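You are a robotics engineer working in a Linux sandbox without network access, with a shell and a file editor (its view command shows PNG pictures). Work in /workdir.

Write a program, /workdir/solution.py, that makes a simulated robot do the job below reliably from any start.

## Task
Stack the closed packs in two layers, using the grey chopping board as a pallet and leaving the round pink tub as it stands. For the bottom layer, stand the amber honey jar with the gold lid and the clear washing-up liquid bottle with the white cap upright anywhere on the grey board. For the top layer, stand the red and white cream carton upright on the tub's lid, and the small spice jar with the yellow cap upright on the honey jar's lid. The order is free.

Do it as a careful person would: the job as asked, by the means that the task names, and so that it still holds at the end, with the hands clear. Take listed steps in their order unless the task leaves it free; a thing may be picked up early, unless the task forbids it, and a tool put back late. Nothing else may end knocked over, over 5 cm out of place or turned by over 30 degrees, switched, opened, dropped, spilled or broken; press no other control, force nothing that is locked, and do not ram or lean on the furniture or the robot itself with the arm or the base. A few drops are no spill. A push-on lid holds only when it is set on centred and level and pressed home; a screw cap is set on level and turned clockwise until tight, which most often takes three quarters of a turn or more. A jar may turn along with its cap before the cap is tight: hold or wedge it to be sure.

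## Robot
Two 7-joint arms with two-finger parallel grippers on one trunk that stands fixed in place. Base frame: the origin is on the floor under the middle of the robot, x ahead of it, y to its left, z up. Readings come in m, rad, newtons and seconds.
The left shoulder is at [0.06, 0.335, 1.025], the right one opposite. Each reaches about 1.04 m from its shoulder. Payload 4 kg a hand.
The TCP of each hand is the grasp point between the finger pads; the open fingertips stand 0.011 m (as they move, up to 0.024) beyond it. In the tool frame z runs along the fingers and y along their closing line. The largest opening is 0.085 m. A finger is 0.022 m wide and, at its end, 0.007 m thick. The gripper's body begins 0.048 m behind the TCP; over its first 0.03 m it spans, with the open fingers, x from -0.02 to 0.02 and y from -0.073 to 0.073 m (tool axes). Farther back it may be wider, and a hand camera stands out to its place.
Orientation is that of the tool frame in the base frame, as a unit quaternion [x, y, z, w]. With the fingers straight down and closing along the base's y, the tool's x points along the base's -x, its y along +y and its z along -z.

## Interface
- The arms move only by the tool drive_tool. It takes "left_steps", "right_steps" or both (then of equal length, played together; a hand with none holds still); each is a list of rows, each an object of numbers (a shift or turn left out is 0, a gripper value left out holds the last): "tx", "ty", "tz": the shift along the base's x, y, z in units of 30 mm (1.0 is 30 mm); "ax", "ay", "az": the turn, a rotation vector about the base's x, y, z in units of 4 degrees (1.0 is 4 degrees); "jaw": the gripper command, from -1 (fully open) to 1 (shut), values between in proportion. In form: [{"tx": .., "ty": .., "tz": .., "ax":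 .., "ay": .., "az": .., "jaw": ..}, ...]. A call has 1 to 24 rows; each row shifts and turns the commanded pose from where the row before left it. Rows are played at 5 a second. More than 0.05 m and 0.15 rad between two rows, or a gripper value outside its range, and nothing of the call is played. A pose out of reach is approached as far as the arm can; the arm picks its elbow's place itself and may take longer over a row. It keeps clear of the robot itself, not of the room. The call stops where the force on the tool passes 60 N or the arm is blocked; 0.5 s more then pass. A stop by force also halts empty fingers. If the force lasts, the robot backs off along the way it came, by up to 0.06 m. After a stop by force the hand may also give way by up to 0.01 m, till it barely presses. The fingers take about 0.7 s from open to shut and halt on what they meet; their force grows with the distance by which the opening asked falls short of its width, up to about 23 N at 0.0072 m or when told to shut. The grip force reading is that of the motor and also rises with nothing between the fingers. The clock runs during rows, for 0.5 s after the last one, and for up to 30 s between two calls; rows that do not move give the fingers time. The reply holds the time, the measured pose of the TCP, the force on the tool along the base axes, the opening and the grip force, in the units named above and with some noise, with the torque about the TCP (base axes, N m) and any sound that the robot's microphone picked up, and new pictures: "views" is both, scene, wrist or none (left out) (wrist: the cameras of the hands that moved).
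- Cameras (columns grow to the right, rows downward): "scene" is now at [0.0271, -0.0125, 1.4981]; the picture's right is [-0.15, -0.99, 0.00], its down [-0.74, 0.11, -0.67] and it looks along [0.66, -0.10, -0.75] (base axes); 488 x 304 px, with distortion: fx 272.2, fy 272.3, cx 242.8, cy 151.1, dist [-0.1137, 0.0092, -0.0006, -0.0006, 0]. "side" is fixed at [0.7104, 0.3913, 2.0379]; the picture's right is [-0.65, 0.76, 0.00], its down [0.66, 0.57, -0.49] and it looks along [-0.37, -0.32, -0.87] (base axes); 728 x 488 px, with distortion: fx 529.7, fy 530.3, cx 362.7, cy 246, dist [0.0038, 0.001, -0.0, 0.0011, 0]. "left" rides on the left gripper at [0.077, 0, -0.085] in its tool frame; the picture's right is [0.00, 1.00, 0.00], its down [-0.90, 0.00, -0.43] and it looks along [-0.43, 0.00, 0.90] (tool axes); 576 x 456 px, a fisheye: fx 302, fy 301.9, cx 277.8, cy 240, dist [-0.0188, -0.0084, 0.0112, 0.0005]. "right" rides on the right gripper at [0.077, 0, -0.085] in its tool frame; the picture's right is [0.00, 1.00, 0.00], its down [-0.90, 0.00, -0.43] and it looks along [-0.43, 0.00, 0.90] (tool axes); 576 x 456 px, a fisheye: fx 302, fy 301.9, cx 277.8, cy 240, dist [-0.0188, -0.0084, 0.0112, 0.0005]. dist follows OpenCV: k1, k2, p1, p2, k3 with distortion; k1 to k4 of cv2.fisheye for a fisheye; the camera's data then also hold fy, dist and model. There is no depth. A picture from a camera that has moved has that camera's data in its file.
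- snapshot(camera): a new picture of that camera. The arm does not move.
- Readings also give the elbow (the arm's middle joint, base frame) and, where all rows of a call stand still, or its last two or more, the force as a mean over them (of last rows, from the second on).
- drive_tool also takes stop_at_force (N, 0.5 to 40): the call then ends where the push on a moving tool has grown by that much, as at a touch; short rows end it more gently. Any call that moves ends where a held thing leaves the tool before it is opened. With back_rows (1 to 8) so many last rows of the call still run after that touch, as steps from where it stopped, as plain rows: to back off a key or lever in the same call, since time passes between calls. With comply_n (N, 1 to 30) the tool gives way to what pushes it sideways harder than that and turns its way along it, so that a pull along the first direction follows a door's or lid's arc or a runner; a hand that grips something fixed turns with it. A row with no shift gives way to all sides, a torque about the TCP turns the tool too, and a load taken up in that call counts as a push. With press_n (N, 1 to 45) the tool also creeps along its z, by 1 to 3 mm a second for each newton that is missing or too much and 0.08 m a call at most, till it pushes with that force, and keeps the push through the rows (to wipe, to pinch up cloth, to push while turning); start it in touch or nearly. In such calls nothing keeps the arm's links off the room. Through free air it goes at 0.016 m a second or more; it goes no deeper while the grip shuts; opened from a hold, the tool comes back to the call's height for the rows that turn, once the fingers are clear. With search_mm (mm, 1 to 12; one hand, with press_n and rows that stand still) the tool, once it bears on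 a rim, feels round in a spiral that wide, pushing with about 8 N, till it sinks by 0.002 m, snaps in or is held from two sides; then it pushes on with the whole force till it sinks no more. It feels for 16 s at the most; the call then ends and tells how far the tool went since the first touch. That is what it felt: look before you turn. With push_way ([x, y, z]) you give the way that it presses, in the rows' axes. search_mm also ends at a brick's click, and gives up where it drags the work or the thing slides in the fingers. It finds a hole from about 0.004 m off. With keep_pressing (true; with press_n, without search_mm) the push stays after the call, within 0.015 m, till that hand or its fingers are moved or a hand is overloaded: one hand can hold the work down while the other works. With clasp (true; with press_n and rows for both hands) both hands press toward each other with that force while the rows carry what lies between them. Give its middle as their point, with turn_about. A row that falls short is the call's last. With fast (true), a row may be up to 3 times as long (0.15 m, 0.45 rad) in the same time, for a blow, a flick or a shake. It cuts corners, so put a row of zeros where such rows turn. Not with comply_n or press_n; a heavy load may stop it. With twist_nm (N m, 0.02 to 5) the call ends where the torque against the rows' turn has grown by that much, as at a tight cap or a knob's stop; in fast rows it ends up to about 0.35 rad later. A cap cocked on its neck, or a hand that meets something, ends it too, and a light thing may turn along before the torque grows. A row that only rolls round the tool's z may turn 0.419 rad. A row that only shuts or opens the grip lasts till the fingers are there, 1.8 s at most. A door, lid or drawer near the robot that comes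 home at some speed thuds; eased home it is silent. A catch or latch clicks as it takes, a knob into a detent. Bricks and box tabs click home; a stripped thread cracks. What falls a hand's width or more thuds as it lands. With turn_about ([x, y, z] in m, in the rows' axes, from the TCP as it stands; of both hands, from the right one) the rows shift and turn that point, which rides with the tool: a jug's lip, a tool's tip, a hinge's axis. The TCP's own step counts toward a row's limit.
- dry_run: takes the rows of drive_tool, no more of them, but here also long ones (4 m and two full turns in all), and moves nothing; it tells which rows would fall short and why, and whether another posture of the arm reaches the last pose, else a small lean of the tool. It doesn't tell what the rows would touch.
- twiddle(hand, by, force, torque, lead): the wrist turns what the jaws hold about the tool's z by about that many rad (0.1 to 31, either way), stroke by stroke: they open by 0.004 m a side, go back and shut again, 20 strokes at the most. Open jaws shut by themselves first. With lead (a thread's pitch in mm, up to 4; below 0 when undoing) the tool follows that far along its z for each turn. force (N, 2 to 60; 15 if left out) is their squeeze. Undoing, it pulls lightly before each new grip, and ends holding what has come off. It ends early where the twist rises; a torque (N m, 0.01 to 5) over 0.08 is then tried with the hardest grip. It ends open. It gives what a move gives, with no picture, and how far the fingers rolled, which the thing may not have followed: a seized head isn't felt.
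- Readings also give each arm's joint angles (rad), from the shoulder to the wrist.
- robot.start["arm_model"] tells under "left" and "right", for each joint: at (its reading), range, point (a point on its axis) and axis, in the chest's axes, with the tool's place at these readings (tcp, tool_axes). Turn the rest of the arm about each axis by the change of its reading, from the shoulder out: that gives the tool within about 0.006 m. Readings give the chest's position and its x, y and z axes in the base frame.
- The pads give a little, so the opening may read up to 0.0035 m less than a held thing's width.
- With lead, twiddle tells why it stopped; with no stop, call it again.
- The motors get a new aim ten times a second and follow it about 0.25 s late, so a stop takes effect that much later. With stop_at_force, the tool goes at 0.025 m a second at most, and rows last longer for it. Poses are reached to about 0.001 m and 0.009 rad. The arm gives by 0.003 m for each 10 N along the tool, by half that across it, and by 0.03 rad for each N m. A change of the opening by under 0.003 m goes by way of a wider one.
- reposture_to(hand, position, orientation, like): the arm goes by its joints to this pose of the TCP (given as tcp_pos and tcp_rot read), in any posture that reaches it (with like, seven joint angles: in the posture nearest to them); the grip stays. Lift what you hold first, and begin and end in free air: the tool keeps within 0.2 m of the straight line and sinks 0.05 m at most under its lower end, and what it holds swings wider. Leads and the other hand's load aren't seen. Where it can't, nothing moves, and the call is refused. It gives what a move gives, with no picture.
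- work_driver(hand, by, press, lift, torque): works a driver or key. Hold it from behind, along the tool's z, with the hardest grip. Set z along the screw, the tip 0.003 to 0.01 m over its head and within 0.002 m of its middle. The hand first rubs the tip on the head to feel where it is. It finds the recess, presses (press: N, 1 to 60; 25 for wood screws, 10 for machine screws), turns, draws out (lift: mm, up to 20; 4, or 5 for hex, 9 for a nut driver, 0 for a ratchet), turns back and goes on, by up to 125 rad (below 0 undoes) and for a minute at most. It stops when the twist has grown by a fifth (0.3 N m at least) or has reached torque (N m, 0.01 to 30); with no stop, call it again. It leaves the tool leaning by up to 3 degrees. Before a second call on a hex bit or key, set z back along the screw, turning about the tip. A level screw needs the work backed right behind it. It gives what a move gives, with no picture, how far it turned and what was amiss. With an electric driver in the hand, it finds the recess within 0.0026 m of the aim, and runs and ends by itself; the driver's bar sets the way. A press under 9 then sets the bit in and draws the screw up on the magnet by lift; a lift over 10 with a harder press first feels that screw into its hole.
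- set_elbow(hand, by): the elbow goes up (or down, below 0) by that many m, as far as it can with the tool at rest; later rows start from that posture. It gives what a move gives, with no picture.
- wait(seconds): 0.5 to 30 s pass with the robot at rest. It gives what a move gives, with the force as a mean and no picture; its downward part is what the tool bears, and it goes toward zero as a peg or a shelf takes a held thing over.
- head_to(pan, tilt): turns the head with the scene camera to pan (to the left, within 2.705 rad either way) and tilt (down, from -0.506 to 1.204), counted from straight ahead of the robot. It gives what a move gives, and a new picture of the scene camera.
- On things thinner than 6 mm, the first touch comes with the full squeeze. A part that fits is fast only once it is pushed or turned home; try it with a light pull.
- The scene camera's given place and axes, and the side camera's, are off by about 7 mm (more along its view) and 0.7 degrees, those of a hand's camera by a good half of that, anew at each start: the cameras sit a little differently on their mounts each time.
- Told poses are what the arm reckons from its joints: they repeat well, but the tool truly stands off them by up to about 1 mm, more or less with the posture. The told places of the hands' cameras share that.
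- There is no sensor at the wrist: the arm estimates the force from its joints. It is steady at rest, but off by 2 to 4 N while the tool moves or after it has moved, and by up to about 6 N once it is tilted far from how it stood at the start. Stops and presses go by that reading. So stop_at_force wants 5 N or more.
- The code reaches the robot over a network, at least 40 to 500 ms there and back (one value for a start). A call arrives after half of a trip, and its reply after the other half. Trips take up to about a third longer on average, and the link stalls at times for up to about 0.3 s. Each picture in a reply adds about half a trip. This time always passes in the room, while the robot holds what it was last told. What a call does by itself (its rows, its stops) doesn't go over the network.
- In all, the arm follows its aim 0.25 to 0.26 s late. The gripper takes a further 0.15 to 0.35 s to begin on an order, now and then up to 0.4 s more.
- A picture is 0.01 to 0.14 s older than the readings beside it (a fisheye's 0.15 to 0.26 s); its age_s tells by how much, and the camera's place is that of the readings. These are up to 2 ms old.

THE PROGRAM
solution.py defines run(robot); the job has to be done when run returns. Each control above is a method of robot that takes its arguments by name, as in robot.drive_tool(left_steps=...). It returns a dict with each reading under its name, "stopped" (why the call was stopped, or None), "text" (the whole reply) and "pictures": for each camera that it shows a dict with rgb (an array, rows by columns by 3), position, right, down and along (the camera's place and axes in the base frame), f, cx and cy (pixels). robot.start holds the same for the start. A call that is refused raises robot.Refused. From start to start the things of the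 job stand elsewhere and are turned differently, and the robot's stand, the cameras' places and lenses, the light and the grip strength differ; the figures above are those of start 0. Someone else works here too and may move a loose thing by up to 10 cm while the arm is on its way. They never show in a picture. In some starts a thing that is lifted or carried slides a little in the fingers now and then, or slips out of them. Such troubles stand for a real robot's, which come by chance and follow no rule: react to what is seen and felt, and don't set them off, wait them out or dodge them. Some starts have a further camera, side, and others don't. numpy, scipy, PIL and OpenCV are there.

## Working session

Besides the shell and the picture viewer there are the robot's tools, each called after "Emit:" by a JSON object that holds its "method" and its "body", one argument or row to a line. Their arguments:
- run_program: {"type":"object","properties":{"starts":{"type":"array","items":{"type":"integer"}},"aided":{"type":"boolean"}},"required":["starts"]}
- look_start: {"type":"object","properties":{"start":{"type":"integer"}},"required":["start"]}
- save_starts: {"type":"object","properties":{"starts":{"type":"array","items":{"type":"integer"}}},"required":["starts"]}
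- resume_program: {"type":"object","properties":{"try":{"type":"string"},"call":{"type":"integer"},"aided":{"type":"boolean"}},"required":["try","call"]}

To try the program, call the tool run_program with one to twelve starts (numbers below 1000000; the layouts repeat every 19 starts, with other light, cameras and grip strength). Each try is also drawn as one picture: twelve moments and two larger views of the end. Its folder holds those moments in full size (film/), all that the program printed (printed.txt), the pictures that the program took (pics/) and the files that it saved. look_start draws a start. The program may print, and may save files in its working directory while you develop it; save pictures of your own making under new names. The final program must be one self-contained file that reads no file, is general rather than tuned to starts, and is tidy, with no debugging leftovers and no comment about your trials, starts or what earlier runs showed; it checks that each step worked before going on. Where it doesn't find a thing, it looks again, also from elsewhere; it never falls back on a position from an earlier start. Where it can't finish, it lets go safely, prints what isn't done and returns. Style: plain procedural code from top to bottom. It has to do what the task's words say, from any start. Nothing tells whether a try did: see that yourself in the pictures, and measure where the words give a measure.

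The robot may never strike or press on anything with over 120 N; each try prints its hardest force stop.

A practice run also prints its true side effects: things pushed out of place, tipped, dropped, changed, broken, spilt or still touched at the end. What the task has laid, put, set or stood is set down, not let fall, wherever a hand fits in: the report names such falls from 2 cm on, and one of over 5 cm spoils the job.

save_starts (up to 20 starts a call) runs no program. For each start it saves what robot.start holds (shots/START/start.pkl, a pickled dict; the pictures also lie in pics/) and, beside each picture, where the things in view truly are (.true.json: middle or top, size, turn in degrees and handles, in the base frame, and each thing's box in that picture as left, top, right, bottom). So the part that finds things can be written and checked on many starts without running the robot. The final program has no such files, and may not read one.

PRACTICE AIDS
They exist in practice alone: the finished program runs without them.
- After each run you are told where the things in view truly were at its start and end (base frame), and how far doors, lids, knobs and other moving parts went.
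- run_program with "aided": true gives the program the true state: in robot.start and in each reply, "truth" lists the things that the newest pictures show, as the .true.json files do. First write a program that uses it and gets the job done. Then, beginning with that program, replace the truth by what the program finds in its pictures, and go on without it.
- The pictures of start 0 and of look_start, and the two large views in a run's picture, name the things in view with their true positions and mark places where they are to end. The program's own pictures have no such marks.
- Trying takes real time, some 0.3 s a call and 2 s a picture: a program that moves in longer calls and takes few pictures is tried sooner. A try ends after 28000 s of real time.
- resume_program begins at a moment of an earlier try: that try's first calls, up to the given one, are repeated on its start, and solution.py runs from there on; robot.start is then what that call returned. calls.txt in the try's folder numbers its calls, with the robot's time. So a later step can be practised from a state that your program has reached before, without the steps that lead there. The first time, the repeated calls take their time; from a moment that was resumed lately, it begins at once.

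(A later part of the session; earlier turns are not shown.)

```bash
cd /workdir; mkdir -p dev; cat > dev/common.py <<'E'
import pickle, json, glob, numpy as np, cv2
def load(s):
    return pickle.load(open(f'/workdir/shots/{s}/start.pkl','rb'))
def truth(s):
    out=[]
    for f in glob.glob(f'/workdir/shots/{s}/pics/*.true.json'):
        for t in json.load(open(f))['things']:
            t=dict(t); t.pop('box',None)
            if t not in out: out.append(t)
    return out
E
cd dev; python3 -c "
from common import *
for s in range(20):
    d=load(s)
    print('==',s,list(d['pictures']),d['left_tcp_pos'],d['right_tcp_pos'],d['head pan, tilt'],d['chest position'],d['pictures']['scene']['position'], [ (p['rgb'].shape,p['f']) for p in d['pictures'].values()])
    for t in sorted(truth(s),key=lambda t:t['name']):
        print('   ',t['name'][:28],t.get('centre',t.get('top')),t['size'],t['yaw'],t.get('foot_top_z'))
"
```

```text
== 0 ['scene', 'right', 'left', 'side'] [0.331, 0.5521, 1.2398] [0.3343, -0.1719, 1.215] [-0.15, 0.843] [0.0001, -0.0, 1.0249] [ 0.0271 -0.0125  1.4981] [((304, 488, 3), 272.2), ((456, 576, 3), 302.0), ((456, 576, 3), 302.0), ((488, 728, 3), 529.7)]
    bottle of washing-up liquid [0.754, 0.097, 1.006] [0.062, 0.062, 0.213] -83.0 [0.9, 1.113]
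    far board on the long bench [0.55, 0.53, 0.904] [0.34, 0.2, 0.008] -90.0 [0.9, 0.908]
    grey chopping board [0.57, 0.065, 0.908] [0.23, 0.16] -90.0 None
    jar of honey [0.49, -0.374, 0.964] [0.056, 0.056, 0.113] -129.0 [0.908, 1.021]
    lid [0.57, 0.12, 1.009] [0.156, 0.156, 0.01] -90.0 [1.004, 1.014]
    lid [0.489, -0.137, 1.039] [0.027, 0.027, 0.011] 5.0 [1.033, 1.044]
    lid [0.49, -0.374, 1.017] [0.047, 0.047, 0.015] -129.0 [1.009, 1.024]
    lid [0.516, 0.247, 0.994] [0.039, 0.039, 0.018] 179.0 [0.985, 1.003]
    second board on the long ben [0.537, -0.25, 0.904] [0.32, 0.195, 0.008] -90.0 [0.9, 0.908]
    single cream carton [0.489, -0.137, 0.974] [0.057, 0.057, 0.133] 5.0 [0.908, 1.041]
    spice jar [0.516, 0.247, 0.95] [0.043, 0.043, 0.1] 179.0 [0.9, 1.0]
== 1 ['scene', 'right', 'left', 'side'] [0.3594, 0.1119, 1.2148] [0.3547, -0.1251, 1.2155] [-0.154, 0.684] [0.0, -0.0001, 1.025] [ 0.0348 -0.0142  1.5121] [((304, 488, 3), 241.2), ((456, 576, 3), 302.0), ((456, 576, 3), 302.0), ((488, 728, 3), 490.4)]
    bottle of washing-up liquid [0.904, 0.075, 1.006] [0.062, 0.062, 0.213] 73.0 [0.9, 1.113]
    grey chopping board [0.67, 0.115, 0.908] [0.23, 0.16] -90.0 None
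    grey chopping board [0.67, 0.115, 0.904] [0.27, 0.2, 0.008] -90.0 [0.9, 0.908]
    jar of honey [0.665, -0.32, 0.964] [0.056, 0.056, 0.113] 4.0 [0.908, 1.021]
    lid [0.67, 0.17, 1.009] [0.156, 0.156, 0.01] -90.0 [1.004, 1.014]
    lid [0.59, -0.128, 1.039] [0.027, 0.027, 0.011] 102.0 [1.033, 1.044]
    lid [0.565, 0.301, 0.994] [0.039, 0.039, 0.018] 39.0 [0.985, 1.003]
    lid [0.665, -0.32, 1.017] [0.047, 0.047, 0.015] 4.0 [1.009, 1.024]
    second board on the long ben [0.637, -0.2, 0.904] [0.32, 0.195, 0.008] -90.0 [0.9, 0.908]
    single cream carton [0.59, -0.128, 0.974] [0.057, 0.057, 0.133] 102.0 [0.908, 1.041]
    spice jar [0.565, 0.301, 0.95] [0.043, 0.043, 0.1] 39.0 [0.9, 1.0]
    tub of beetroot dip [0.67, 0.17, 0.959] [0.148, 0.148, 0.102] -90.0 [0.908, 1.01]
== 2 ['scene', 'right', 'left', 'side'] [0.3584, 0.1113, 1.2148] [0.3314, -0.1764, 1.2147] [0.051, 0.705] [-0.0, 0.0002, 1.0248] [0.0349 0.0047 1.5102] [((304, 488, 3), 265.4), ((456, 576, 3), 302.0), ((456, 576, 3), 302.0), ((488, 728, 3), 507.3)]
    bottle of washing-up liquid [0.847, 0.029, 1.006] [0.062, 0.062, 0.213] -22.0 [0.9, 1.113]
    grey chopping board [0.67, 0.065, 0.908] [0.23, 0.16] -90.0 None
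    grey chopping board [0.67, 0.065, 0.904] [0.27, 0.2, 0.008] -90.0 [0.9, 0.908]
    jar of honey [0.568, -0.308, 0.964] [0.056, 0.056, 0.113] -97.0 [0.908, 1.021]
    lid [0.67, 0.12, 1.009] [0.156, 0.156, 0.01] -90.0 [1.004, 1.014]
    lid [0.604, -0.191, 1.039] [0.027, 0.027, 0.011] -68.0 [1.033, 1.044]
    lid [0.574, 0.238, 0.994] [0.039, 0.039, 0.018] -99.0 [0.985, 1.003]
    lid [0.568, -0.308, 1.017] [0.047, 0.047, 0.015] -97.0 [1.009, 1.024]
    second board on the long ben [0.637, -0.25, 0.904] [0.32, 0.195, 0.008] -90.0 [0.9, 0.908]
    single cream carton [0.604, -0.191, 0.974] [0.057, 0.057, 0.133] -68.0 [0.908, 1.041]
    spice jar [0.574, 0.238, 0.95] [0.043, 0.043, 0.1] -99.0 [0.9, 1.0]
    tub of beetroot dip [0.67, 0.12, 0.959] [0.148, 0.148, 0.102] -90.0 [0.908, 1.01]
== 3 ['scene', 'right', 'left', 'side'] [0.352, 0.1335, 1.2151] [0.3481, -0.1425, 1.2143] [-0.122, 0.763] [-0.0001, -0.0001, 1.0248] [ 0.0316 -0.0107  1.505 ] [((304, 488, 3), 247.8), ((456, 576, 3), 302.0), ((456, 576, 3), 302.0), ((488, 728, 3), 498.5)]
    bottle of washing-up liquid [0.82, 0.049, 1.006] [0.062, 0.062, 0.213] -25.0 [0.9, 1.113]
    grey chopping board [0.67, 0.065, 0.908] [0.23, 0.16] -90.0 None
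    jar of honey [0.599, -0.319, 0.964] [0.056, 0.056, 0.113] -115.0 [0.908, 1.021]
    lid [0.67, 0.12, 1.009] [0.156, 0.156, 0.01] -90.0 [1.004, 1.014]
    lid [0.58, -0.225, 1.039] [0.027, 0.027, 0.011] -88.0 [1.033, 1.044]
    lid [0.599, -0.319, 1.017] [0.047, 0.047, 0.015] -115.0 [1.009, 1.024]
    lid [0.618, 0.262, 0.994] [0.039, 0.039, 0.018] 142.0 [0.985, 1.003]
    second board on the long ben [0.637, -0.25, 0.904] [0.32, 0.195, 0.008] -90.0 [0.9, 0.908]
    single cream carton [0.58, -0.225, 0.974] [0.057, 0.057, 0.133] -88.0 [0.908, 1.041]
    spice jar [0.618, 0.262, 0.95] [0.043, 0.043, 0.1] 142.0 [0.9, 1.0]
    tub of beetroot dip [0.67, 0.12, 0.959] [0.148, 0.148, 0.102] -90.0 [0.908, 1.01]
== 4 ['scene', 'right', 'left', 'side'] [0.3421, 0.1567, 1.2149] [0.347, -0.1462, 1.215] [-0.099, 0.621] [-0.0002, -0.0002, 1.0249] [ 0.0379 -0.0094  1.518 ] [((304, 488, 3), 245.3), ((456, 576, 3), 302.0), ((456, 576, 3), 302.0), ((488, 728, 3), 609.6)]
    bottle of washing-up liquid [0.726, 0.084, 1.006] [0.062, 0.062, 0.213] 138.0 [0.9, 1.113]
    far kitchen roll [0.699, 0.276, 1.035] [0.104, 0.104, 0.228] 60.0 [0.921, 1.149]
    grey chopping board [0.57, 0.065, 0.908] [0.23, 0.16] -90.0 None
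    grey chopping board [0.57, 0.065, 0.904] [0.27, 0.2, 0.008] -90.0 [0.9, 0.908]
    jar of honey [0.508, -0.341, 0.964] [0.056, 0.056, 0.113] 102.0 [0.908, 1.021]
    lid [0.57, 0.12, 1.009] [0.156, 0.156, 0.01] -90.0 [1.004, 1.014]
    lid [0.484, -0.192, 1.039] [0.027, 0.027, 0.011] 146.0 [1.033, 1.044]
    lid [0.51, 0.316, 0.994] [0.039, 0.039, 0.018] -2.0 [0.985, 1.003]
    lid [0.508, -0.341, 1.017] [0.047, 0.047, 0.015] 102.0 [1.009, 1.024]
    lid [0.726, 0.084, 1.107] [0.031, 0.031, 0.018] 138.0 [1.098, 1.116]
    second board on the long ben [0.537, -0.25, 0.904] [0.32, 0.195, 0.008] -90.0 [0.9, 0.908]
    single cream carton [0.484, -0.192, 0.974] [0.057, 0.057, 0.133] 146.0 [0.908, 1.041]
    spice jar [0.51, 0.316, 0.95] [0.043, 0.043, 0.1] -2.0 [0.9, 1.0]
    tub of beetroot dip [0.57, 0.12, 0.959] [0.148, 0.148, 0.102] -90.0 [0.908, 1.01]
== 5 ['scene', 'right', 'left', 'side'] [0.3246, 0.1893, 1.2155] [0.36, -0.1107, 1.2149] [-0.162, 0.803] [-0.0001, -0.0001, 1.0248] [ 0.0291 -0.014   1.5015] [((304, 488, 3), 245.6), ((456, 576, 3), 302.0), ((456, 576, 3), 302.0), ((488, 728, 3), 476.8)]
    bottle of washing-up liquid [0.891, 0.079, 1.006] [0.062, 0.062, 0.213] -140.0 [0.9, 1.113]
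    grey chopping board [0.67, 0.115, 0.908] [0.23, 0.16] -90.0 None
    jar of honey [0.587, -0.223, 0.964] [0.056, 0.056, 0.113] -154.0 [0.908, 1.021]
    lid [0.67, 0.17, 1.009] [0.156, 0.156, 0.01] -90.0 [1.004, 1.014]
    lid [0.588, -0.121, 1.039] [0.027, 0.027, 0.011] -99.0 [1.033, 1.044]
    lid [0.587, -0.223, 1.017] [0.047, 0.047, 0.015] -154.0 [1.009, 1.024]
    lid [0.6, 0.342, 0.994] [0.039, 0.039, 0.018] 75.0 [0.985, 1.003]
    second board on the long ben [0.637, -0.2, 0.904] [0.32, 0.195, 0.008] -90.0 [0.9, 0.908]
    single cream carton [0.588, -0.121, 0.974] [0.057, 0.057, 0.133] -99.0 [0.908, 1.041]
    spice jar [0.6, 0.342, 0.95] [0.043, 0.043, 0.1] 75.0 [0.9, 1.0]
    tub of beetroot dip [0.67, 0.17, 0.959] [0.148, 0.148, 0.102] -90.0 [0.908, 1.01]
== 6 ['scene', 'right', 'left', 'side'] [0.3232, 0.1925, 1.215] [0.3391, -0.1635, 1.2153] [-0.056, 0.672] [0.0, -0.0, 1.0247] [ 0.0363 -0.0052  1.5133] [((304, 488, 3), 268.2), ((456, 576, 3), 302.0), ((456, 576, 3), 302.0), ((488, 728, 3), 643.4)]
    bottle of washing-up liquid [0.784, 0.073, 1.006] [0.062, 0.062, 0.213] 164.0 [0.9, 1.113]
    grey chopping board [0.62, 0.115, 0.908] [0.23, 0.16] -90.0 None
    grey chopping board [0.62, 0.115, 0.904] [0.27, 0.2, 0.008] -90.0 [0.9, 0.908]
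    jar of honey [0.541, -0.277, 0.964] [0.056, 0.056, 0.113] 64.0 [0.908, 1.021]
    lid [0.62, 0.17, 1.009] [0.156, 0.156, 0.01] -90.0 [1.004, 1.014]
    lid [0.561, -0.085, 1.039] [0.027, 0.027, 0.011] 106.0 [1.033, 1.044]
    lid [0.541, -0.277, 1.017] [0.047, 0.047, 0.015] 64.0 [1.009, 1.024]
    lid [0.501, 0.386, 0.994] [0.039, 0.039, 0.018] 5.0 [0.985, 1.003]
    second board on the long ben [0.587, -0.2, 0.904] [0.32, 0.195, 0.008] -90.0 [0.9, 0.908]
    single cream carton [0.561, -0.085, 0.974] [0.057, 0.057, 0.133] 106.0 [0.908, 1.041]
    spice jar [0.501, 0.386, 0.95] [0.043, 0.043, 0.1] 5.0 [0.9, 1.0]
    tub of beetroot dip [0.62, 0.17, 0.959] [0.148, 0.148, 0.102] -90.0 [0.908, 1.01]
== 7 ['scene', 'right', 'left', 'side'] [0.3494, 0.1412, 1.2147] [0.3343, -0.1726, 1.215] [-0.208, 0.768] [0.0, -0.0001, 1.025] [ 0.0301 -0.0182  1.5045] [((304, 488, 3), 259.4), ((456, 576, 3), 302.0), ((456, 576, 3), 302.0), ((488, 728, 3), 434.3)]
    bottle of washing-up liquid [0.772, 0.073, 1.006] [0.062, 0.062, 0.213] -137.0 [0.9, 1.113]
    grey chopping board [0.62, 0.065, 0.908] [0.23, 0.16] -90.0 None
    grey chopping board [0.62, 0.065, 0.904] [0.27, 0.2, 0.008] -90.0 [0.9, 0.908]
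    jar of honey [0.547, -0.382, 0.964] [0.056, 0.056, 0.113] -9.0 [0.908, 1.021]
    lid [0.62, 0.12, 1.009] [0.156, 0.156, 0.01] -90.0 [1.004, 1.014]
    lid [0.569, -0.221, 1.039] [0.027, 0.027, 0.011] 176.0 [1.033, 1.044]
    lid [0.521, 0.274, 0.994] [0.039, 0.039, 0.018] -3.0 [0.985, 1.003]
    lid [0.547, -0.382, 1.017] [0.047, 0.047, 0.015] -9.0 [1.009, 1.024]
    lid [0.772, 0.073, 1.107] [0.031, 0.031, 0.018] -137.0 [1.098, 1.116]
    second board on the long ben [0.587, -0.25, 0.904] [0.32, 0.195, 0.008] -90.0 [0.9, 0.908]
    single cream carton [0.569, -0.221, 0.974] [0.057, 0.057, 0.133] 176.0 [0.908, 1.041]
    spice jar [0.521, 0.274, 0.95] [0.043, 0.043, 0.1] -3.0 [0.9, 1.0]
    tub of beetroot dip [0.62, 0.12, 0.959] [0.148, 0.148, 0.102] -90.0 [0.908, 1.01]
== 8 ['scene', 'right', 'left', 'side'] [0.356, 0.1215, 1.2356] [0.335, -0.1713, 1.2153] [0.033, 0.621] [-0.0001, 0.0, 1.0248] [0.0384 0.0031 1.5181] [((304, 488, 3), 239.9), ((456, 576, 3), 302.0), ((456, 576, 3), 302.0), ((488, 728, 3), 451.0)]
    bottle of washing-up liquid [0.773, 0.075, 1.006] [0.062, 0.062, 0.213] -120.0 [0.9, 1.113]
    grey chopping board [0.62, 0.065, 0.904] [0.27, 0.2, 0.008] -90.0 [0.9, 0.908]
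    jar of honey [0.522, -0.359, 0.964] [0.056, 0.056, 0.113] -151.0 [0.908, 1.021]
    lid [0.62, 0.12, 1.009] [0.156, 0.156, 0.01] -90.0 [1.004, 1.014]
    lid [0.561, -0.191, 1.039] [0.027, 0.027, 0.011] -7.0 [1.033, 1.044]
    lid [0.522, -0.359, 1.017] [0.047, 0.047, 0.015] -151.0 [1.009, 1.024]
    lid [0.554, 0.317, 0.994] [0.039, 0.039, 0.018] 142.0 [0.985, 1.003]
    lid [0.773, 0.075, 1.107] [0.031, 0.031, 0.018] -120.0 [1.098, 1.116]
    second board on the long ben [0.587, -0.25, 0.904] [0.32, 0.195, 0.008] -90.0 [0.9, 0.908]
    single cream carton [0.561, -0.191, 0.974] [0.057, 0.057, 0.133] -7.0 [0.908, 1.041]
    spice jar [0.554, 0.317, 0.95] [0.043, 0.043, 0.1] 142.0 [0.9, 1.0]
    tub of beetroot dip [0.62, 0.12, 0.959] [0.148, 0.148, 0.102] -90.0 [0.908, 1.01]
== 9 ['scene', 'right', 'left', 'side'] [0.3359, 0.17, 1.2502] [0.3341, -0.1727, 1.2378] [-0.042, 0.805] [-0.0001, -0.0002, 1.0247] [ 0.0301 -0.0037  1.5015] [((304, 488, 3), 264.4), ((456, 576, 3), 302.0), ((456, 576, 3), 302.0), ((488, 728, 3), 489.4)]
    bottle of washing-up liquid [0.726, 0.083, 1.006] [0.062, 0.062, 0.213] -150.0 [0.9, 1.113]
    far kitchen roll [0.699, 0.276, 1.035] [0.104, 0.104, 0.228] 60.0 [0.921, 1.149]
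    grey chopping board [0.57, 0.065, 0.908] [0.23, 0.16] -90.0 None
    grey chopping board [0.57, 0.065, 0.904] [0.27, 0.2, 0.008] -90.0 [0.9, 0.908]
    jar of honey [0.463, -0.268, 0.964] [0.056, 0.056, 0.113] 97.0 [0.908, 1.021]
    lid [0.57, 0.12, 1.009] [0.156, 0.156, 0.01] -90.0 [1.004, 1.014]
    lid [0.475, -0.164, 1.039] [0.027, 0.027, 0.011] -54.0 [1.033, 1.044]
    lid [0.463, -0.268, 1.017] [0.047, 0.047, 0.015] 97.0 [1.009, 1.024]
    lid [0.5, 0.323, 0.994] [0.039, 0.039, 0.018] -130.0 [0.985, 1.003]
    lid [0.726, 0.083, 1.107] [0.031, 0.031, 0.018] -150.0 [1.098, 1.116]
    second board on the long ben [0.537, -0.25, 0.904] [0.32, 0.195, 0.008] -90.0 [0.9, 0.908]
    single cream carton [0.475, -0.164, 0.974] [0.057, 0.057, 0.133] -54.0 [0.908, 1.041]
    spice jar [0.5, 0.323, 0.95] [0.043, 0.043, 0.1] -130.0 [0.9, 1.0]
    tub of beetroot dip [0.57, 0.12, 0.959] [0.148, 0.148, 0.102] -90.0 [0.908, 1.01]
== 10 ['scene', 'right', 'left', 'side'] [0.3671, 0.0823, 1.2147] [0.3253, -0.1885, 1.2152] [-0.087, 0.611] [0.0, 0.0001, 1.0247] [ 0.0384 -0.0083  1.5189] [((304, 488, 3), 262.2), ((456, 576, 3), 302.0), ((456, 576, 3), 302.0), ((488, 728, 3), 465.7)]
    bottle of washing-up liquid [0.782, 0.002, 1.006] [0.062, 0.062, 0.213] 90.0 [0.9, 1.113]
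    far kitchen roll [0.749, 0.226, 1.035] [0.104, 0.104, 0.228] 60.0 [0.921, 1.149]
    grey chopping board [0.62, 0.015, 0.908] [0.23, 0.16] -90.0 None
    grey chopping board [0.62, 0.015, 0.904] [0.27, 0.2, 0.008] -90.0 [0.9, 0.908]
    jar of honey [0.527, -0.364, 0.964] [0.056, 0.056, 0.113] -77.0 [0.908, 1.021]
    lid [0.62, 0.07, 1.009] [0.156, 0.156, 0.01] -90.0 [1.004, 1.014]
    lid [0.554, -0.276, 1.039] [0.027, 0.027, 0.011] 169.0 [1.033, 1.044]
    lid [0.53, 0.247, 0.994] [0.039, 0.039, 0.018] -57.0 [0.985, 1.003]
    lid [0.527, -0.364, 1.017] [0.047, 0.047, 0.015] -77.0 [1.009, 1.024]
    lid [0.782, 0.002, 1.107] [0.031, 0.031, 0.018] 90.0 [1.098, 1.116]
    second board on the long ben [0.587, -0.3, 0.904] [0.32, 0.195, 0.008] -90.0 [0.9, 0.908]
    single cream carton [0.554, -0.276, 0.974] [0.057, 0.057, 0.133] 169.0 [0.908, 1.041]
    spice jar [0.53, 0.247, 0.95] [0.043, 0.043, 0.1] -57.0 [0.9, 1.0]
    tub of beetroot dip [0.62, 0.07, 0.959] [0.148, 0.148, 0.102] -90.0 [0.908, 1.01]
== 11 ['scene', 'right', 'left', 'side'] [0.316, 0.5687, 1.2415] [0.3427, -0.1564, 1.215] [-0.031, 0.66] [-0.0001, -0.0001, 1.0249] [ 0.0368 -0.003   1.5143] [((304, 488, 3), 281.2), ((456, 576, 3), 302.0), ((456, 576, 3), 302.0), ((488, 728, 3), 500.0)]
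    bottle of washing-up liquid [0.726, 0.117, 1.006] [0.062, 0.062, 0.213] 139.0 [0.9, 1.113]
    far board on the long bench [0.55, 0.53, 0.904] [0.34, 0.2, 0.008] -90.0 [0.9, 0.908]
    grey chopping board [0.57, 0.065, 0.908] [0.23, 0.16] -90.0 None
    grey chopping board [0.57, 0.065, 0.904] [0.27, 0.2, 0.008] -90.0 [0.9, 0.908]
    jar of honey [0.485, -0.286, 0.964] [0.056, 0.056, 0.113] -54.0 [0.908, 1.021]
    lid [0.57, 0.12, 1.009] [0.156, 0.156, 0.01] -90.0 [1.004, 1.014]
    lid [0.478, -0.145, 1.039] [0.027, 0.027, 0.011] -160.0 [1.033, 1.044]
    lid [0.485, -0.286, 1.017] [0.047, 0.047, 0.015] -54.0 [1.009, 1.024]
    lid [0.49, 0.326, 0.994] [0.039, 0.039, 0.018] -113.0 [0.985, 1.003]
    second board on the long ben [0.537, -0.25, 0.904] [0.32, 0.195, 0.008] -90.0 [0.9, 0.908]
    single cream carton [0.478, -0.145, 0.974] [0.057, 0.057, 0.133] -160.0 [0.908, 1.041]
    spice jar [0.49, 0.326, 0.95] [0.043, 0.043, 0.1] -113.0 [0.9, 1.0]
    tub of beetroot dip [0.57, 0.12, 0.959] [0.148, 0.148, 0.102] -90.0 [0.908, 1.01]
== 12 ['scene', 'right', 'left', 'side'] [0.3619, 0.1031, 1.2148] [0.3162, -0.2045, 1.215] [0.038, 0.569] [0.0, -0.0001, 1.0249] [0.0401 0.0037 1.523 ] [((304, 488, 3), 244.9), ((456, 576, 3), 302.0), ((456, 576, 3), 302.0), ((488, 728, 3), 493.4)]
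    bottle of washing-up liquid [0.78, 0.018, 1.006] [0.062, 0.062, 0.213] 78.0 [0.9, 1.113]
    far kitchen roll [0.749, 0.226, 1.035] [0.104, 0.104, 0.228] 60.0 [0.921, 1.149]
    grey chopping board [0.62, 0.015, 0.904] [0.27, 0.2, 0.008] -90.0 [0.9, 0.908]
    jar of honey [0.527, -0.311, 0.964] [0.056, 0.056, 0.113] 41.0 [0.908, 1.021]
    lid [0.62, 0.07, 1.009] [0.156, 0.156, 0.01] -90.0 [1.004, 1.014]
    lid [0.541, -0.198, 1.039] [0.027, 0.027, 0.011] 171.0 [1.033, 1.044]
    lid [0.534, 0.198, 0.994] [0.039, 0.039, 0.018] -81.0 [0.985, 1.003]
    lid [0.527, -0.311, 1.017] [0.047, 0.047, 0.015] 41.0 [1.009, 1.024]
    lid [0.78, 0.018, 1.107] [0.031, 0.031, 0.018] 79.0 [1.098, 1.116]
    second board on the long ben [0.587, -0.3, 0.904] [0.32, 0.195, 0.008] -90.0 [0.9, 0.908]
    single cream carton [0.541, -0.198, 0.974] [0.057, 0.057, 0.133] 171.0 [0.908, 1.041]
    spice jar [0.534, 0.198, 0.95] [0.043, 0.043, 0.1] -81.0 [0.9, 1.0]
    tub of beetroot dip [0.62, 0.07, 0.959] [0.148, 0.148, 0.102] -90.0 [0.908, 1.01]
== 13 ['scene', 'right', 'left', 'side'] [0.3496, 0.1387, 1.215] [0.325, -0.1888, 1.2149] [-0.054, 0.607] [-0.0001, -0.0, 1.0247] [ 0.0388 -0.0052  1.5193] [((304, 488, 3), 244.6), ((456, 576, 3), 302.0), ((456, 576, 3), 302.0), ((488, 728, 3), 477.1)]
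    bottle of washing-up liquid [0.891, 0.018, 1.006] [0.062, 0.062, 0.213] 99.0 [0.9, 1.113]
    grey chopping board [0.62, 0.065, 0.908] [0.23, 0.16] -90.0 None
    grey chopping board [0.62, 0.065, 0.904] [0.27, 0.2, 0.008] -90.0 [0.9, 0.908]
    jar of honey [0.533, -0.283, 0.964] [0.056, 0.056, 0.113] -155.0 [0.908, 1.021]
    lid [0.62, 0.12, 1.009] [0.156, 0.156, 0.01] -90.0 [1.004, 1.014]
    lid [0.516, -0.162, 1.039] [0.027, 0.027, 0.011] 72.0 [1.033, 1.044]
    lid [0.533, -0.283, 1.017] [0.047, 0.047, 0.015] -155.0 [1.009, 1.024]
    lid [0.581, 0.326, 0.994] [0.039, 0.039, 0.018] 1.0 [0.985, 1.003]
    second board on the long ben [0.587, -0.25, 0.904] [0.32, 0.195, 0.008] -90.0 [0.9, 0.908]
    single cream carton [0.516, -0.162, 0.974] [0.057, 0.057, 0.133] 72.0 [0.908, 1.041]
    spice jar [0.581, 0.326, 0.95] [0.043, 0.043, 0.1] 1.0 [0.9, 1.0]
    tub of beetroot dip [0.62, 0.12, 0.959] [0.148, 0.148, 0.102] -90.0 [0.908, 1.01]
== 14 ['scene', 'right', 'left', 'side'] [0.3439, 0.1528, 1.2144] [0.3593, -0.1101, 1.2147] [-0.031, 0.742] [0.0, -0.0001, 1.025] [ 0.0332 -0.0029  1.5069] [((304, 488, 3), 257.6), ((456, 576, 3), 302.0), ((456, 576, 3), 302.0), ((488, 728, 3), 602.1)]
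    bottle of washing-up liquid [0.822, 0.126, 1.006] [0.062, 0.062, 0.213] -95.0 [0.9, 1.113]
    grey chopping board [0.67, 0.065, 0.908] [0.23, 0.16] -90.0 None
    jar of honey [0.611, -0.229, 0.964] [0.056, 0.056, 0.113] 4.0 [0.908, 1.021]
    lid [0.67, 0.12, 1.009] [0.156, 0.156, 0.01] -90.0 [1.004, 1.014]
    lid [0.6, -0.12, 1.039] [0.027, 0.027, 0.011] 7.0 [1.033, 1.044]
    lid [0.611, -0.229, 1.017] [0.047, 0.047, 0.015] 4.0 [1.009, 1.024]
    lid [0.556, 0.319, 0.994] [0.039, 0.039, 0.018] -113.0 [0.985, 1.003]
    second board on the long ben [0.637, -0.25, 0.904] [0.32, 0.195, 0.008] -90.0 [0.9, 0.908]
    single cream carton [0.6, -0.12, 0.974] [0.057, 0.057, 0.133] 7.0 [0.908, 1.041]
    spice jar [0.556, 0.319, 0.95] [0.043, 0.043, 0.1] -113.0 [0.9, 1.0]
    tub of beetroot dip [0.67, 0.12, 0.959] [0.148, 0.148, 0.102] -90.0 [0.908, 1.01]
== 15 ['scene', 'right', 'left', 'side'] [0.3569, 0.1195, 1.2151] [0.3381, -0.1646, 1.2146] [0.023, 0.867] [-0.0, 0.0001, 1.0247] [0.0265 0.0019 1.496 ] [((304, 488, 3), 248.5), ((456, 576, 3), 302.0), ((456, 576, 3), 302.0), ((488, 728, 3), 564.6)]
    bottle of washing-up liquid [0.758, 0.056, 1.006] [0.062, 0.062, 0.213] -78.0 [0.9, 1.113]
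    grey chopping board [0.62, 0.065, 0.908] [0.23, 0.16] -90.0 None
    grey chopping board [0.62, 0.065, 0.904] [0.27, 0.2, 0.008] -90.0 [0.9, 0.908]
    jar of honey [0.528, -0.364, 0.964] [0.056, 0.056, 0.113] -144.0 [0.908, 1.021]
    lid [0.62, 0.12, 1.009] [0.156, 0.156, 0.01] -90.0 [1.004, 1.014]
    lid [0.512, -0.169, 1.039] [0.027, 0.027, 0.011] 86.0 [1.033, 1.044]
    lid [0.528, -0.364, 1.017] [0.047, 0.047, 0.015] -144.0 [1.009, 1.024]
    lid [0.556, 0.326, 0.994] [0.039, 0.039, 0.018] 6.0 [0.985, 1.003]
    lid [0.758, 0.056, 1.107] [0.031, 0.031, 0.018] -78.0 [1.098, 1.116]
    second board on the long ben [0.587, -0.25, 0.904] [0.32, 0.195, 0.008] -90.0 [0.9, 0.908]
    single cream carton [0.512, -0.169, 0.974] [0.057, 0.057, 0.133] 86.0 [0.908, 1.041]
    spice jar [0.556, 0.326, 0.95] [0.043, 0.043, 0.1] 6.0 [0.9, 1.0]
    tub of beetroot dip [0.62, 0.12, 0.959] [0.148, 0.148, 0.102] -90.0 [0.908, 1.01]
== 16 ['scene', 'right', 'left', 'side'] [0.3522, 0.1316, 1.2147] [0.3359, -0.1696, 1.2148] [0.082, 0.565] [0.0, -0.0001, 1.0248] [0.0399 0.0078 1.5233] [((304, 488, 3), 288.0), ((456, 576, 3), 302.0), ((456, 576, 3), 302.0), ((488, 728, 3), 554.8)]
    bottle of washing-up liquid [0.839, 0.026, 1.006] [0.062, 0.062, 0.213] 75.0 [0.9, 1.113]
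    grey chopping board [0.67, 0.065, 0.904] [0.27, 0.2, 0.008] -90.0 [0.9, 0.908]
    jar of honey [0.59, -0.347, 0.964] [0.056, 0.056, 0.113] -42.0 [0.908, 1.021]
    lid [0.67, 0.12, 1.009] [0.156, 0.156, 0.01] -90.0 [1.004, 1.014]
    lid [0.586, -0.191, 1.039] [0.027, 0.027, 0.011] -54.0 [1.033, 1.044]
    lid [0.59, -0.347, 1.017] [0.047, 0.047, 0.015] -42.0 [1.009, 1.024]
    lid [0.579, 0.336, 0.994] [0.039, 0.039, 0.018] -95.0 [0.985, 1.003]
    second board on the long ben [0.637, -0.25, 0.904] [0.32, 0.195, 0.008] -90.0 [0.9, 0.908]
    single cream carton [0.586, -0.191, 0.974] [0.057, 0.057, 0.133] -54.0 [0.908, 1.041]
    spice jar [0.579, 0.336, 0.95] [0.043, 0.043, 0.1] -95.0 [0.9, 1.0]
    tub of beetroot dip [0.67, 0.12, 0.959] [0.148, 0.148, 0.102] -90.0 [0.908, 1.01]
== 17 ['scene', 'right', 'left', 'side'] [0.3598, 0.1106, 1.2152] [0.3329, -0.1752, 1.2148] [-0.14, 0.625] [-0.0, -0.0001, 1.0248] [ 0.0373 -0.0131  1.5177] [((304, 488, 3), 268.3), ((456, 576, 3), 302.0), ((456, 576, 3), 302.0), ((488, 728, 3), 520.0)]
    bottle of washing-up liquid [0.78, 0.074, 1.006] [0.062, 0.062, 0.213] -28.0 [0.9, 1.113]
    grey chopping board [0.62, 0.065, 0.908] [0.23, 0.16] -90.0 None
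    grey chopping board [0.62, 0.065, 0.904] [0.27, 0.2, 0.008] -90.0 [0.9, 0.908]
    jar of honey [0.567, -0.368, 0.964] [0.056, 0.056, 0.113] -161.0 [0.908, 1.021]
    lid [0.62, 0.12, 1.009] [0.156, 0.156, 0.01] -90.0 [1.004, 1.014]
    lid [0.553, -0.145, 1.039] [0.027, 0.027, 0.011] 126.0 [1.033, 1.044]
    lid [0.497, 0.309, 0.994] [0.039, 0.039, 0.018] -82.0 [0.985, 1.003]
    lid [0.567, -0.368, 1.017] [0.047, 0.047, 0.015] -161.0 [1.009, 1.024]
    lid [0.78, 0.074, 1.107] [0.031, 0.031, 0.018] -28.0 [1.098, 1.116]
    second board on the long ben [0.587, -0.25, 0.904] [0.32, 0.195, 0.008] -90.0 [0.9, 0.908]
    single cream carton [0.553, -0.145, 0.974] [0.057, 0.057, 0.133] 126.0 [0.908, 1.041]
    spice jar [0.497, 0.309, 0.95] [0.043, 0.043, 0.1] -82.0 [0.9, 1.0]
    tub of beetroot dip [0.62, 0.12, 0.959] [0.148, 0.148, 0.102] -90.0 [0.908, 1.01]
== 18 ['scene', 'right', 'left', 'side'] [0.367, 0.0813, 1.2151] [0.3314, -0.1786, 1.2505] [-0.042, 0.778] [0.0, -0.0001, 1.0248] [ 0.0314 -0.0037  1.5037] [((304, 488, 3), 254.7), ((456, 576, 3), 302.0), ((456, 576, 3), 302.0), ((488, 728, 3), 459.7)]
    bottle of washing-up liquid [0.834, 0.004, 1.006] [0.062, 0.062, 0.213] 144.0 [0.9, 1.113]
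    grey chopping board [0.67, 0.015, 0.908] [0.23, 0.16] -90.0 None
    grey chopping board [0.67, 0.015, 0.904] [0.27, 0.2, 0.008] -90.0 [0.9, 0.908]
    jar of honey [0.595, -0.42, 0.964] [0.056, 0.056, 0.113] -22.0 [0.908, 1.021]
    lid [0.67, 0.07, 1.009] [0.156, 0.156, 0.01] -90.0 [1.004, 1.014]
    lid [0.587, -0.209, 1.039] [0.027, 0.027, 0.011] 55.0 [1.033, 1.044]
    lid [0.576, 0.259, 0.994] [0.039, 0.039, 0.018] 112.0 [0.985, 1.003]
    lid [0.595, -0.42, 1.017] [0.047, 0.047, 0.015] -22.0 [1.009, 1.024]
    single cream carton [0.587, -0.209, 0.974] [0.057, 0.057, 0.133] 55.0 [0.908, 1.041]
    spice jar [0.576, 0.259, 0.95] [0.043, 0.043, 0.1] 112.0 [0.9, 1.0]
    tub of beetroot dip [0.67, 0.07, 0.959] [0.148, 0.148, 0.102] -90.0 [0.908, 1.01]
== 19 ['scene', 'right', 'left', 'side'] [0.3558, 0.1226, 1.215] [0.3413, -0.1587, 1.215] [-0.089, 0.834] [0.0001, -0.0003, 1.0248] [ 0.0281 -0.0076  1.4988] [((304, 488, 3), 254.8), ((456, 576, 3), 302.0), ((456, 576, 3), 302.0), ((488, 728, 3), 584.8)]
    bottle of washing-up liquid [0.754, 0.097, 1.006] [0.062, 0.062, 0.213] -83.0 [0.9, 1.113]
    far kitchen roll [0.699, 0.276, 1.035] [0.104, 0.104, 0.228] 60.0 [0.921, 1.149]
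    grey chopping board [0.57, 0.065, 0.908] [0.23, 0.16] -90.0 None
    grey chopping board [0.57, 0.065, 0.904] [0.27, 0.2, 0.008] -90.0 [0.9, 0.908]
    jar of honey [0.49, -0.374, 0.964] [0.056, 0.056, 0.113] -129.0 [0.908, 1.021]
    lid [0.57, 0.12, 1.009] [0.156, 0.156, 0.01] -90.0 [1.004, 1.014]
    lid [0.489, -0.137, 1.039] [0.027, 0.027, 0.011] 5.0 [1.033, 1.044]
    lid [0.516, 0.247, 0.994] [0.039, 0.039, 0.018] 179.0 [0.985, 1.003]
    lid [0.49, -0.374, 1.017] [0.047, 0.047, 0.015] -129.0 [1.009, 1.024]
    lid [0.754, 0.097, 1.107] [0.031, 0.031, 0.018] -83.0 [1.098, 1.116]
    second board on the long ben [0.537, -0.25, 0.904] [0.32, 0.195, 0.008] -90.0 [0.9, 0.908]
    single cream carton [0.489, -0.137, 0.974] [0.057, 0.057, 0.133] 5.0 [0.908, 1.041]
    spice jar [0.516, 0.247, 0.95] [0.043, 0.043, 0.1] 179.0 [0.9, 1.0]
    tub of beetroot dip [0.57, 0.12, 0.959] [0.148, 0.148, 0.102] -90.0 [0.908, 1.01]
```

```bash
cd /workdir/dev; python3 -c "
from common import *
def grid(ims,n):
    while len(ims)%n: ims.append(ims[0]*0)
    return np.vstack([np.hstack(ims[i:i+n]) for i in range(0,len(ims),n)])
cv2.imwrite('g_scene.png',grid([load(s)['pictures']['scene']['rgb'][...,::-1] for s in range(20)],4))
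cv2.imwrite('g_side.png',grid([load(s)['pictures']['side']['rgb'][...,::-1] for s in range(9)],3))
cv2.imwrite('g_w.png',grid([load(s)['pictures'][c]['rgb'][::-1,::-1,::-1] for s in (4,9,19) for c in ('left','right')],2))
cv2.imwrite('big.png',cv2.resize(load(0)['pictures']['scene']['rgb'][...,::-1],None,fx=3,fy=3,interpolation=cv2.INTER_CUBIC))
"
```

```text
(no output)
```

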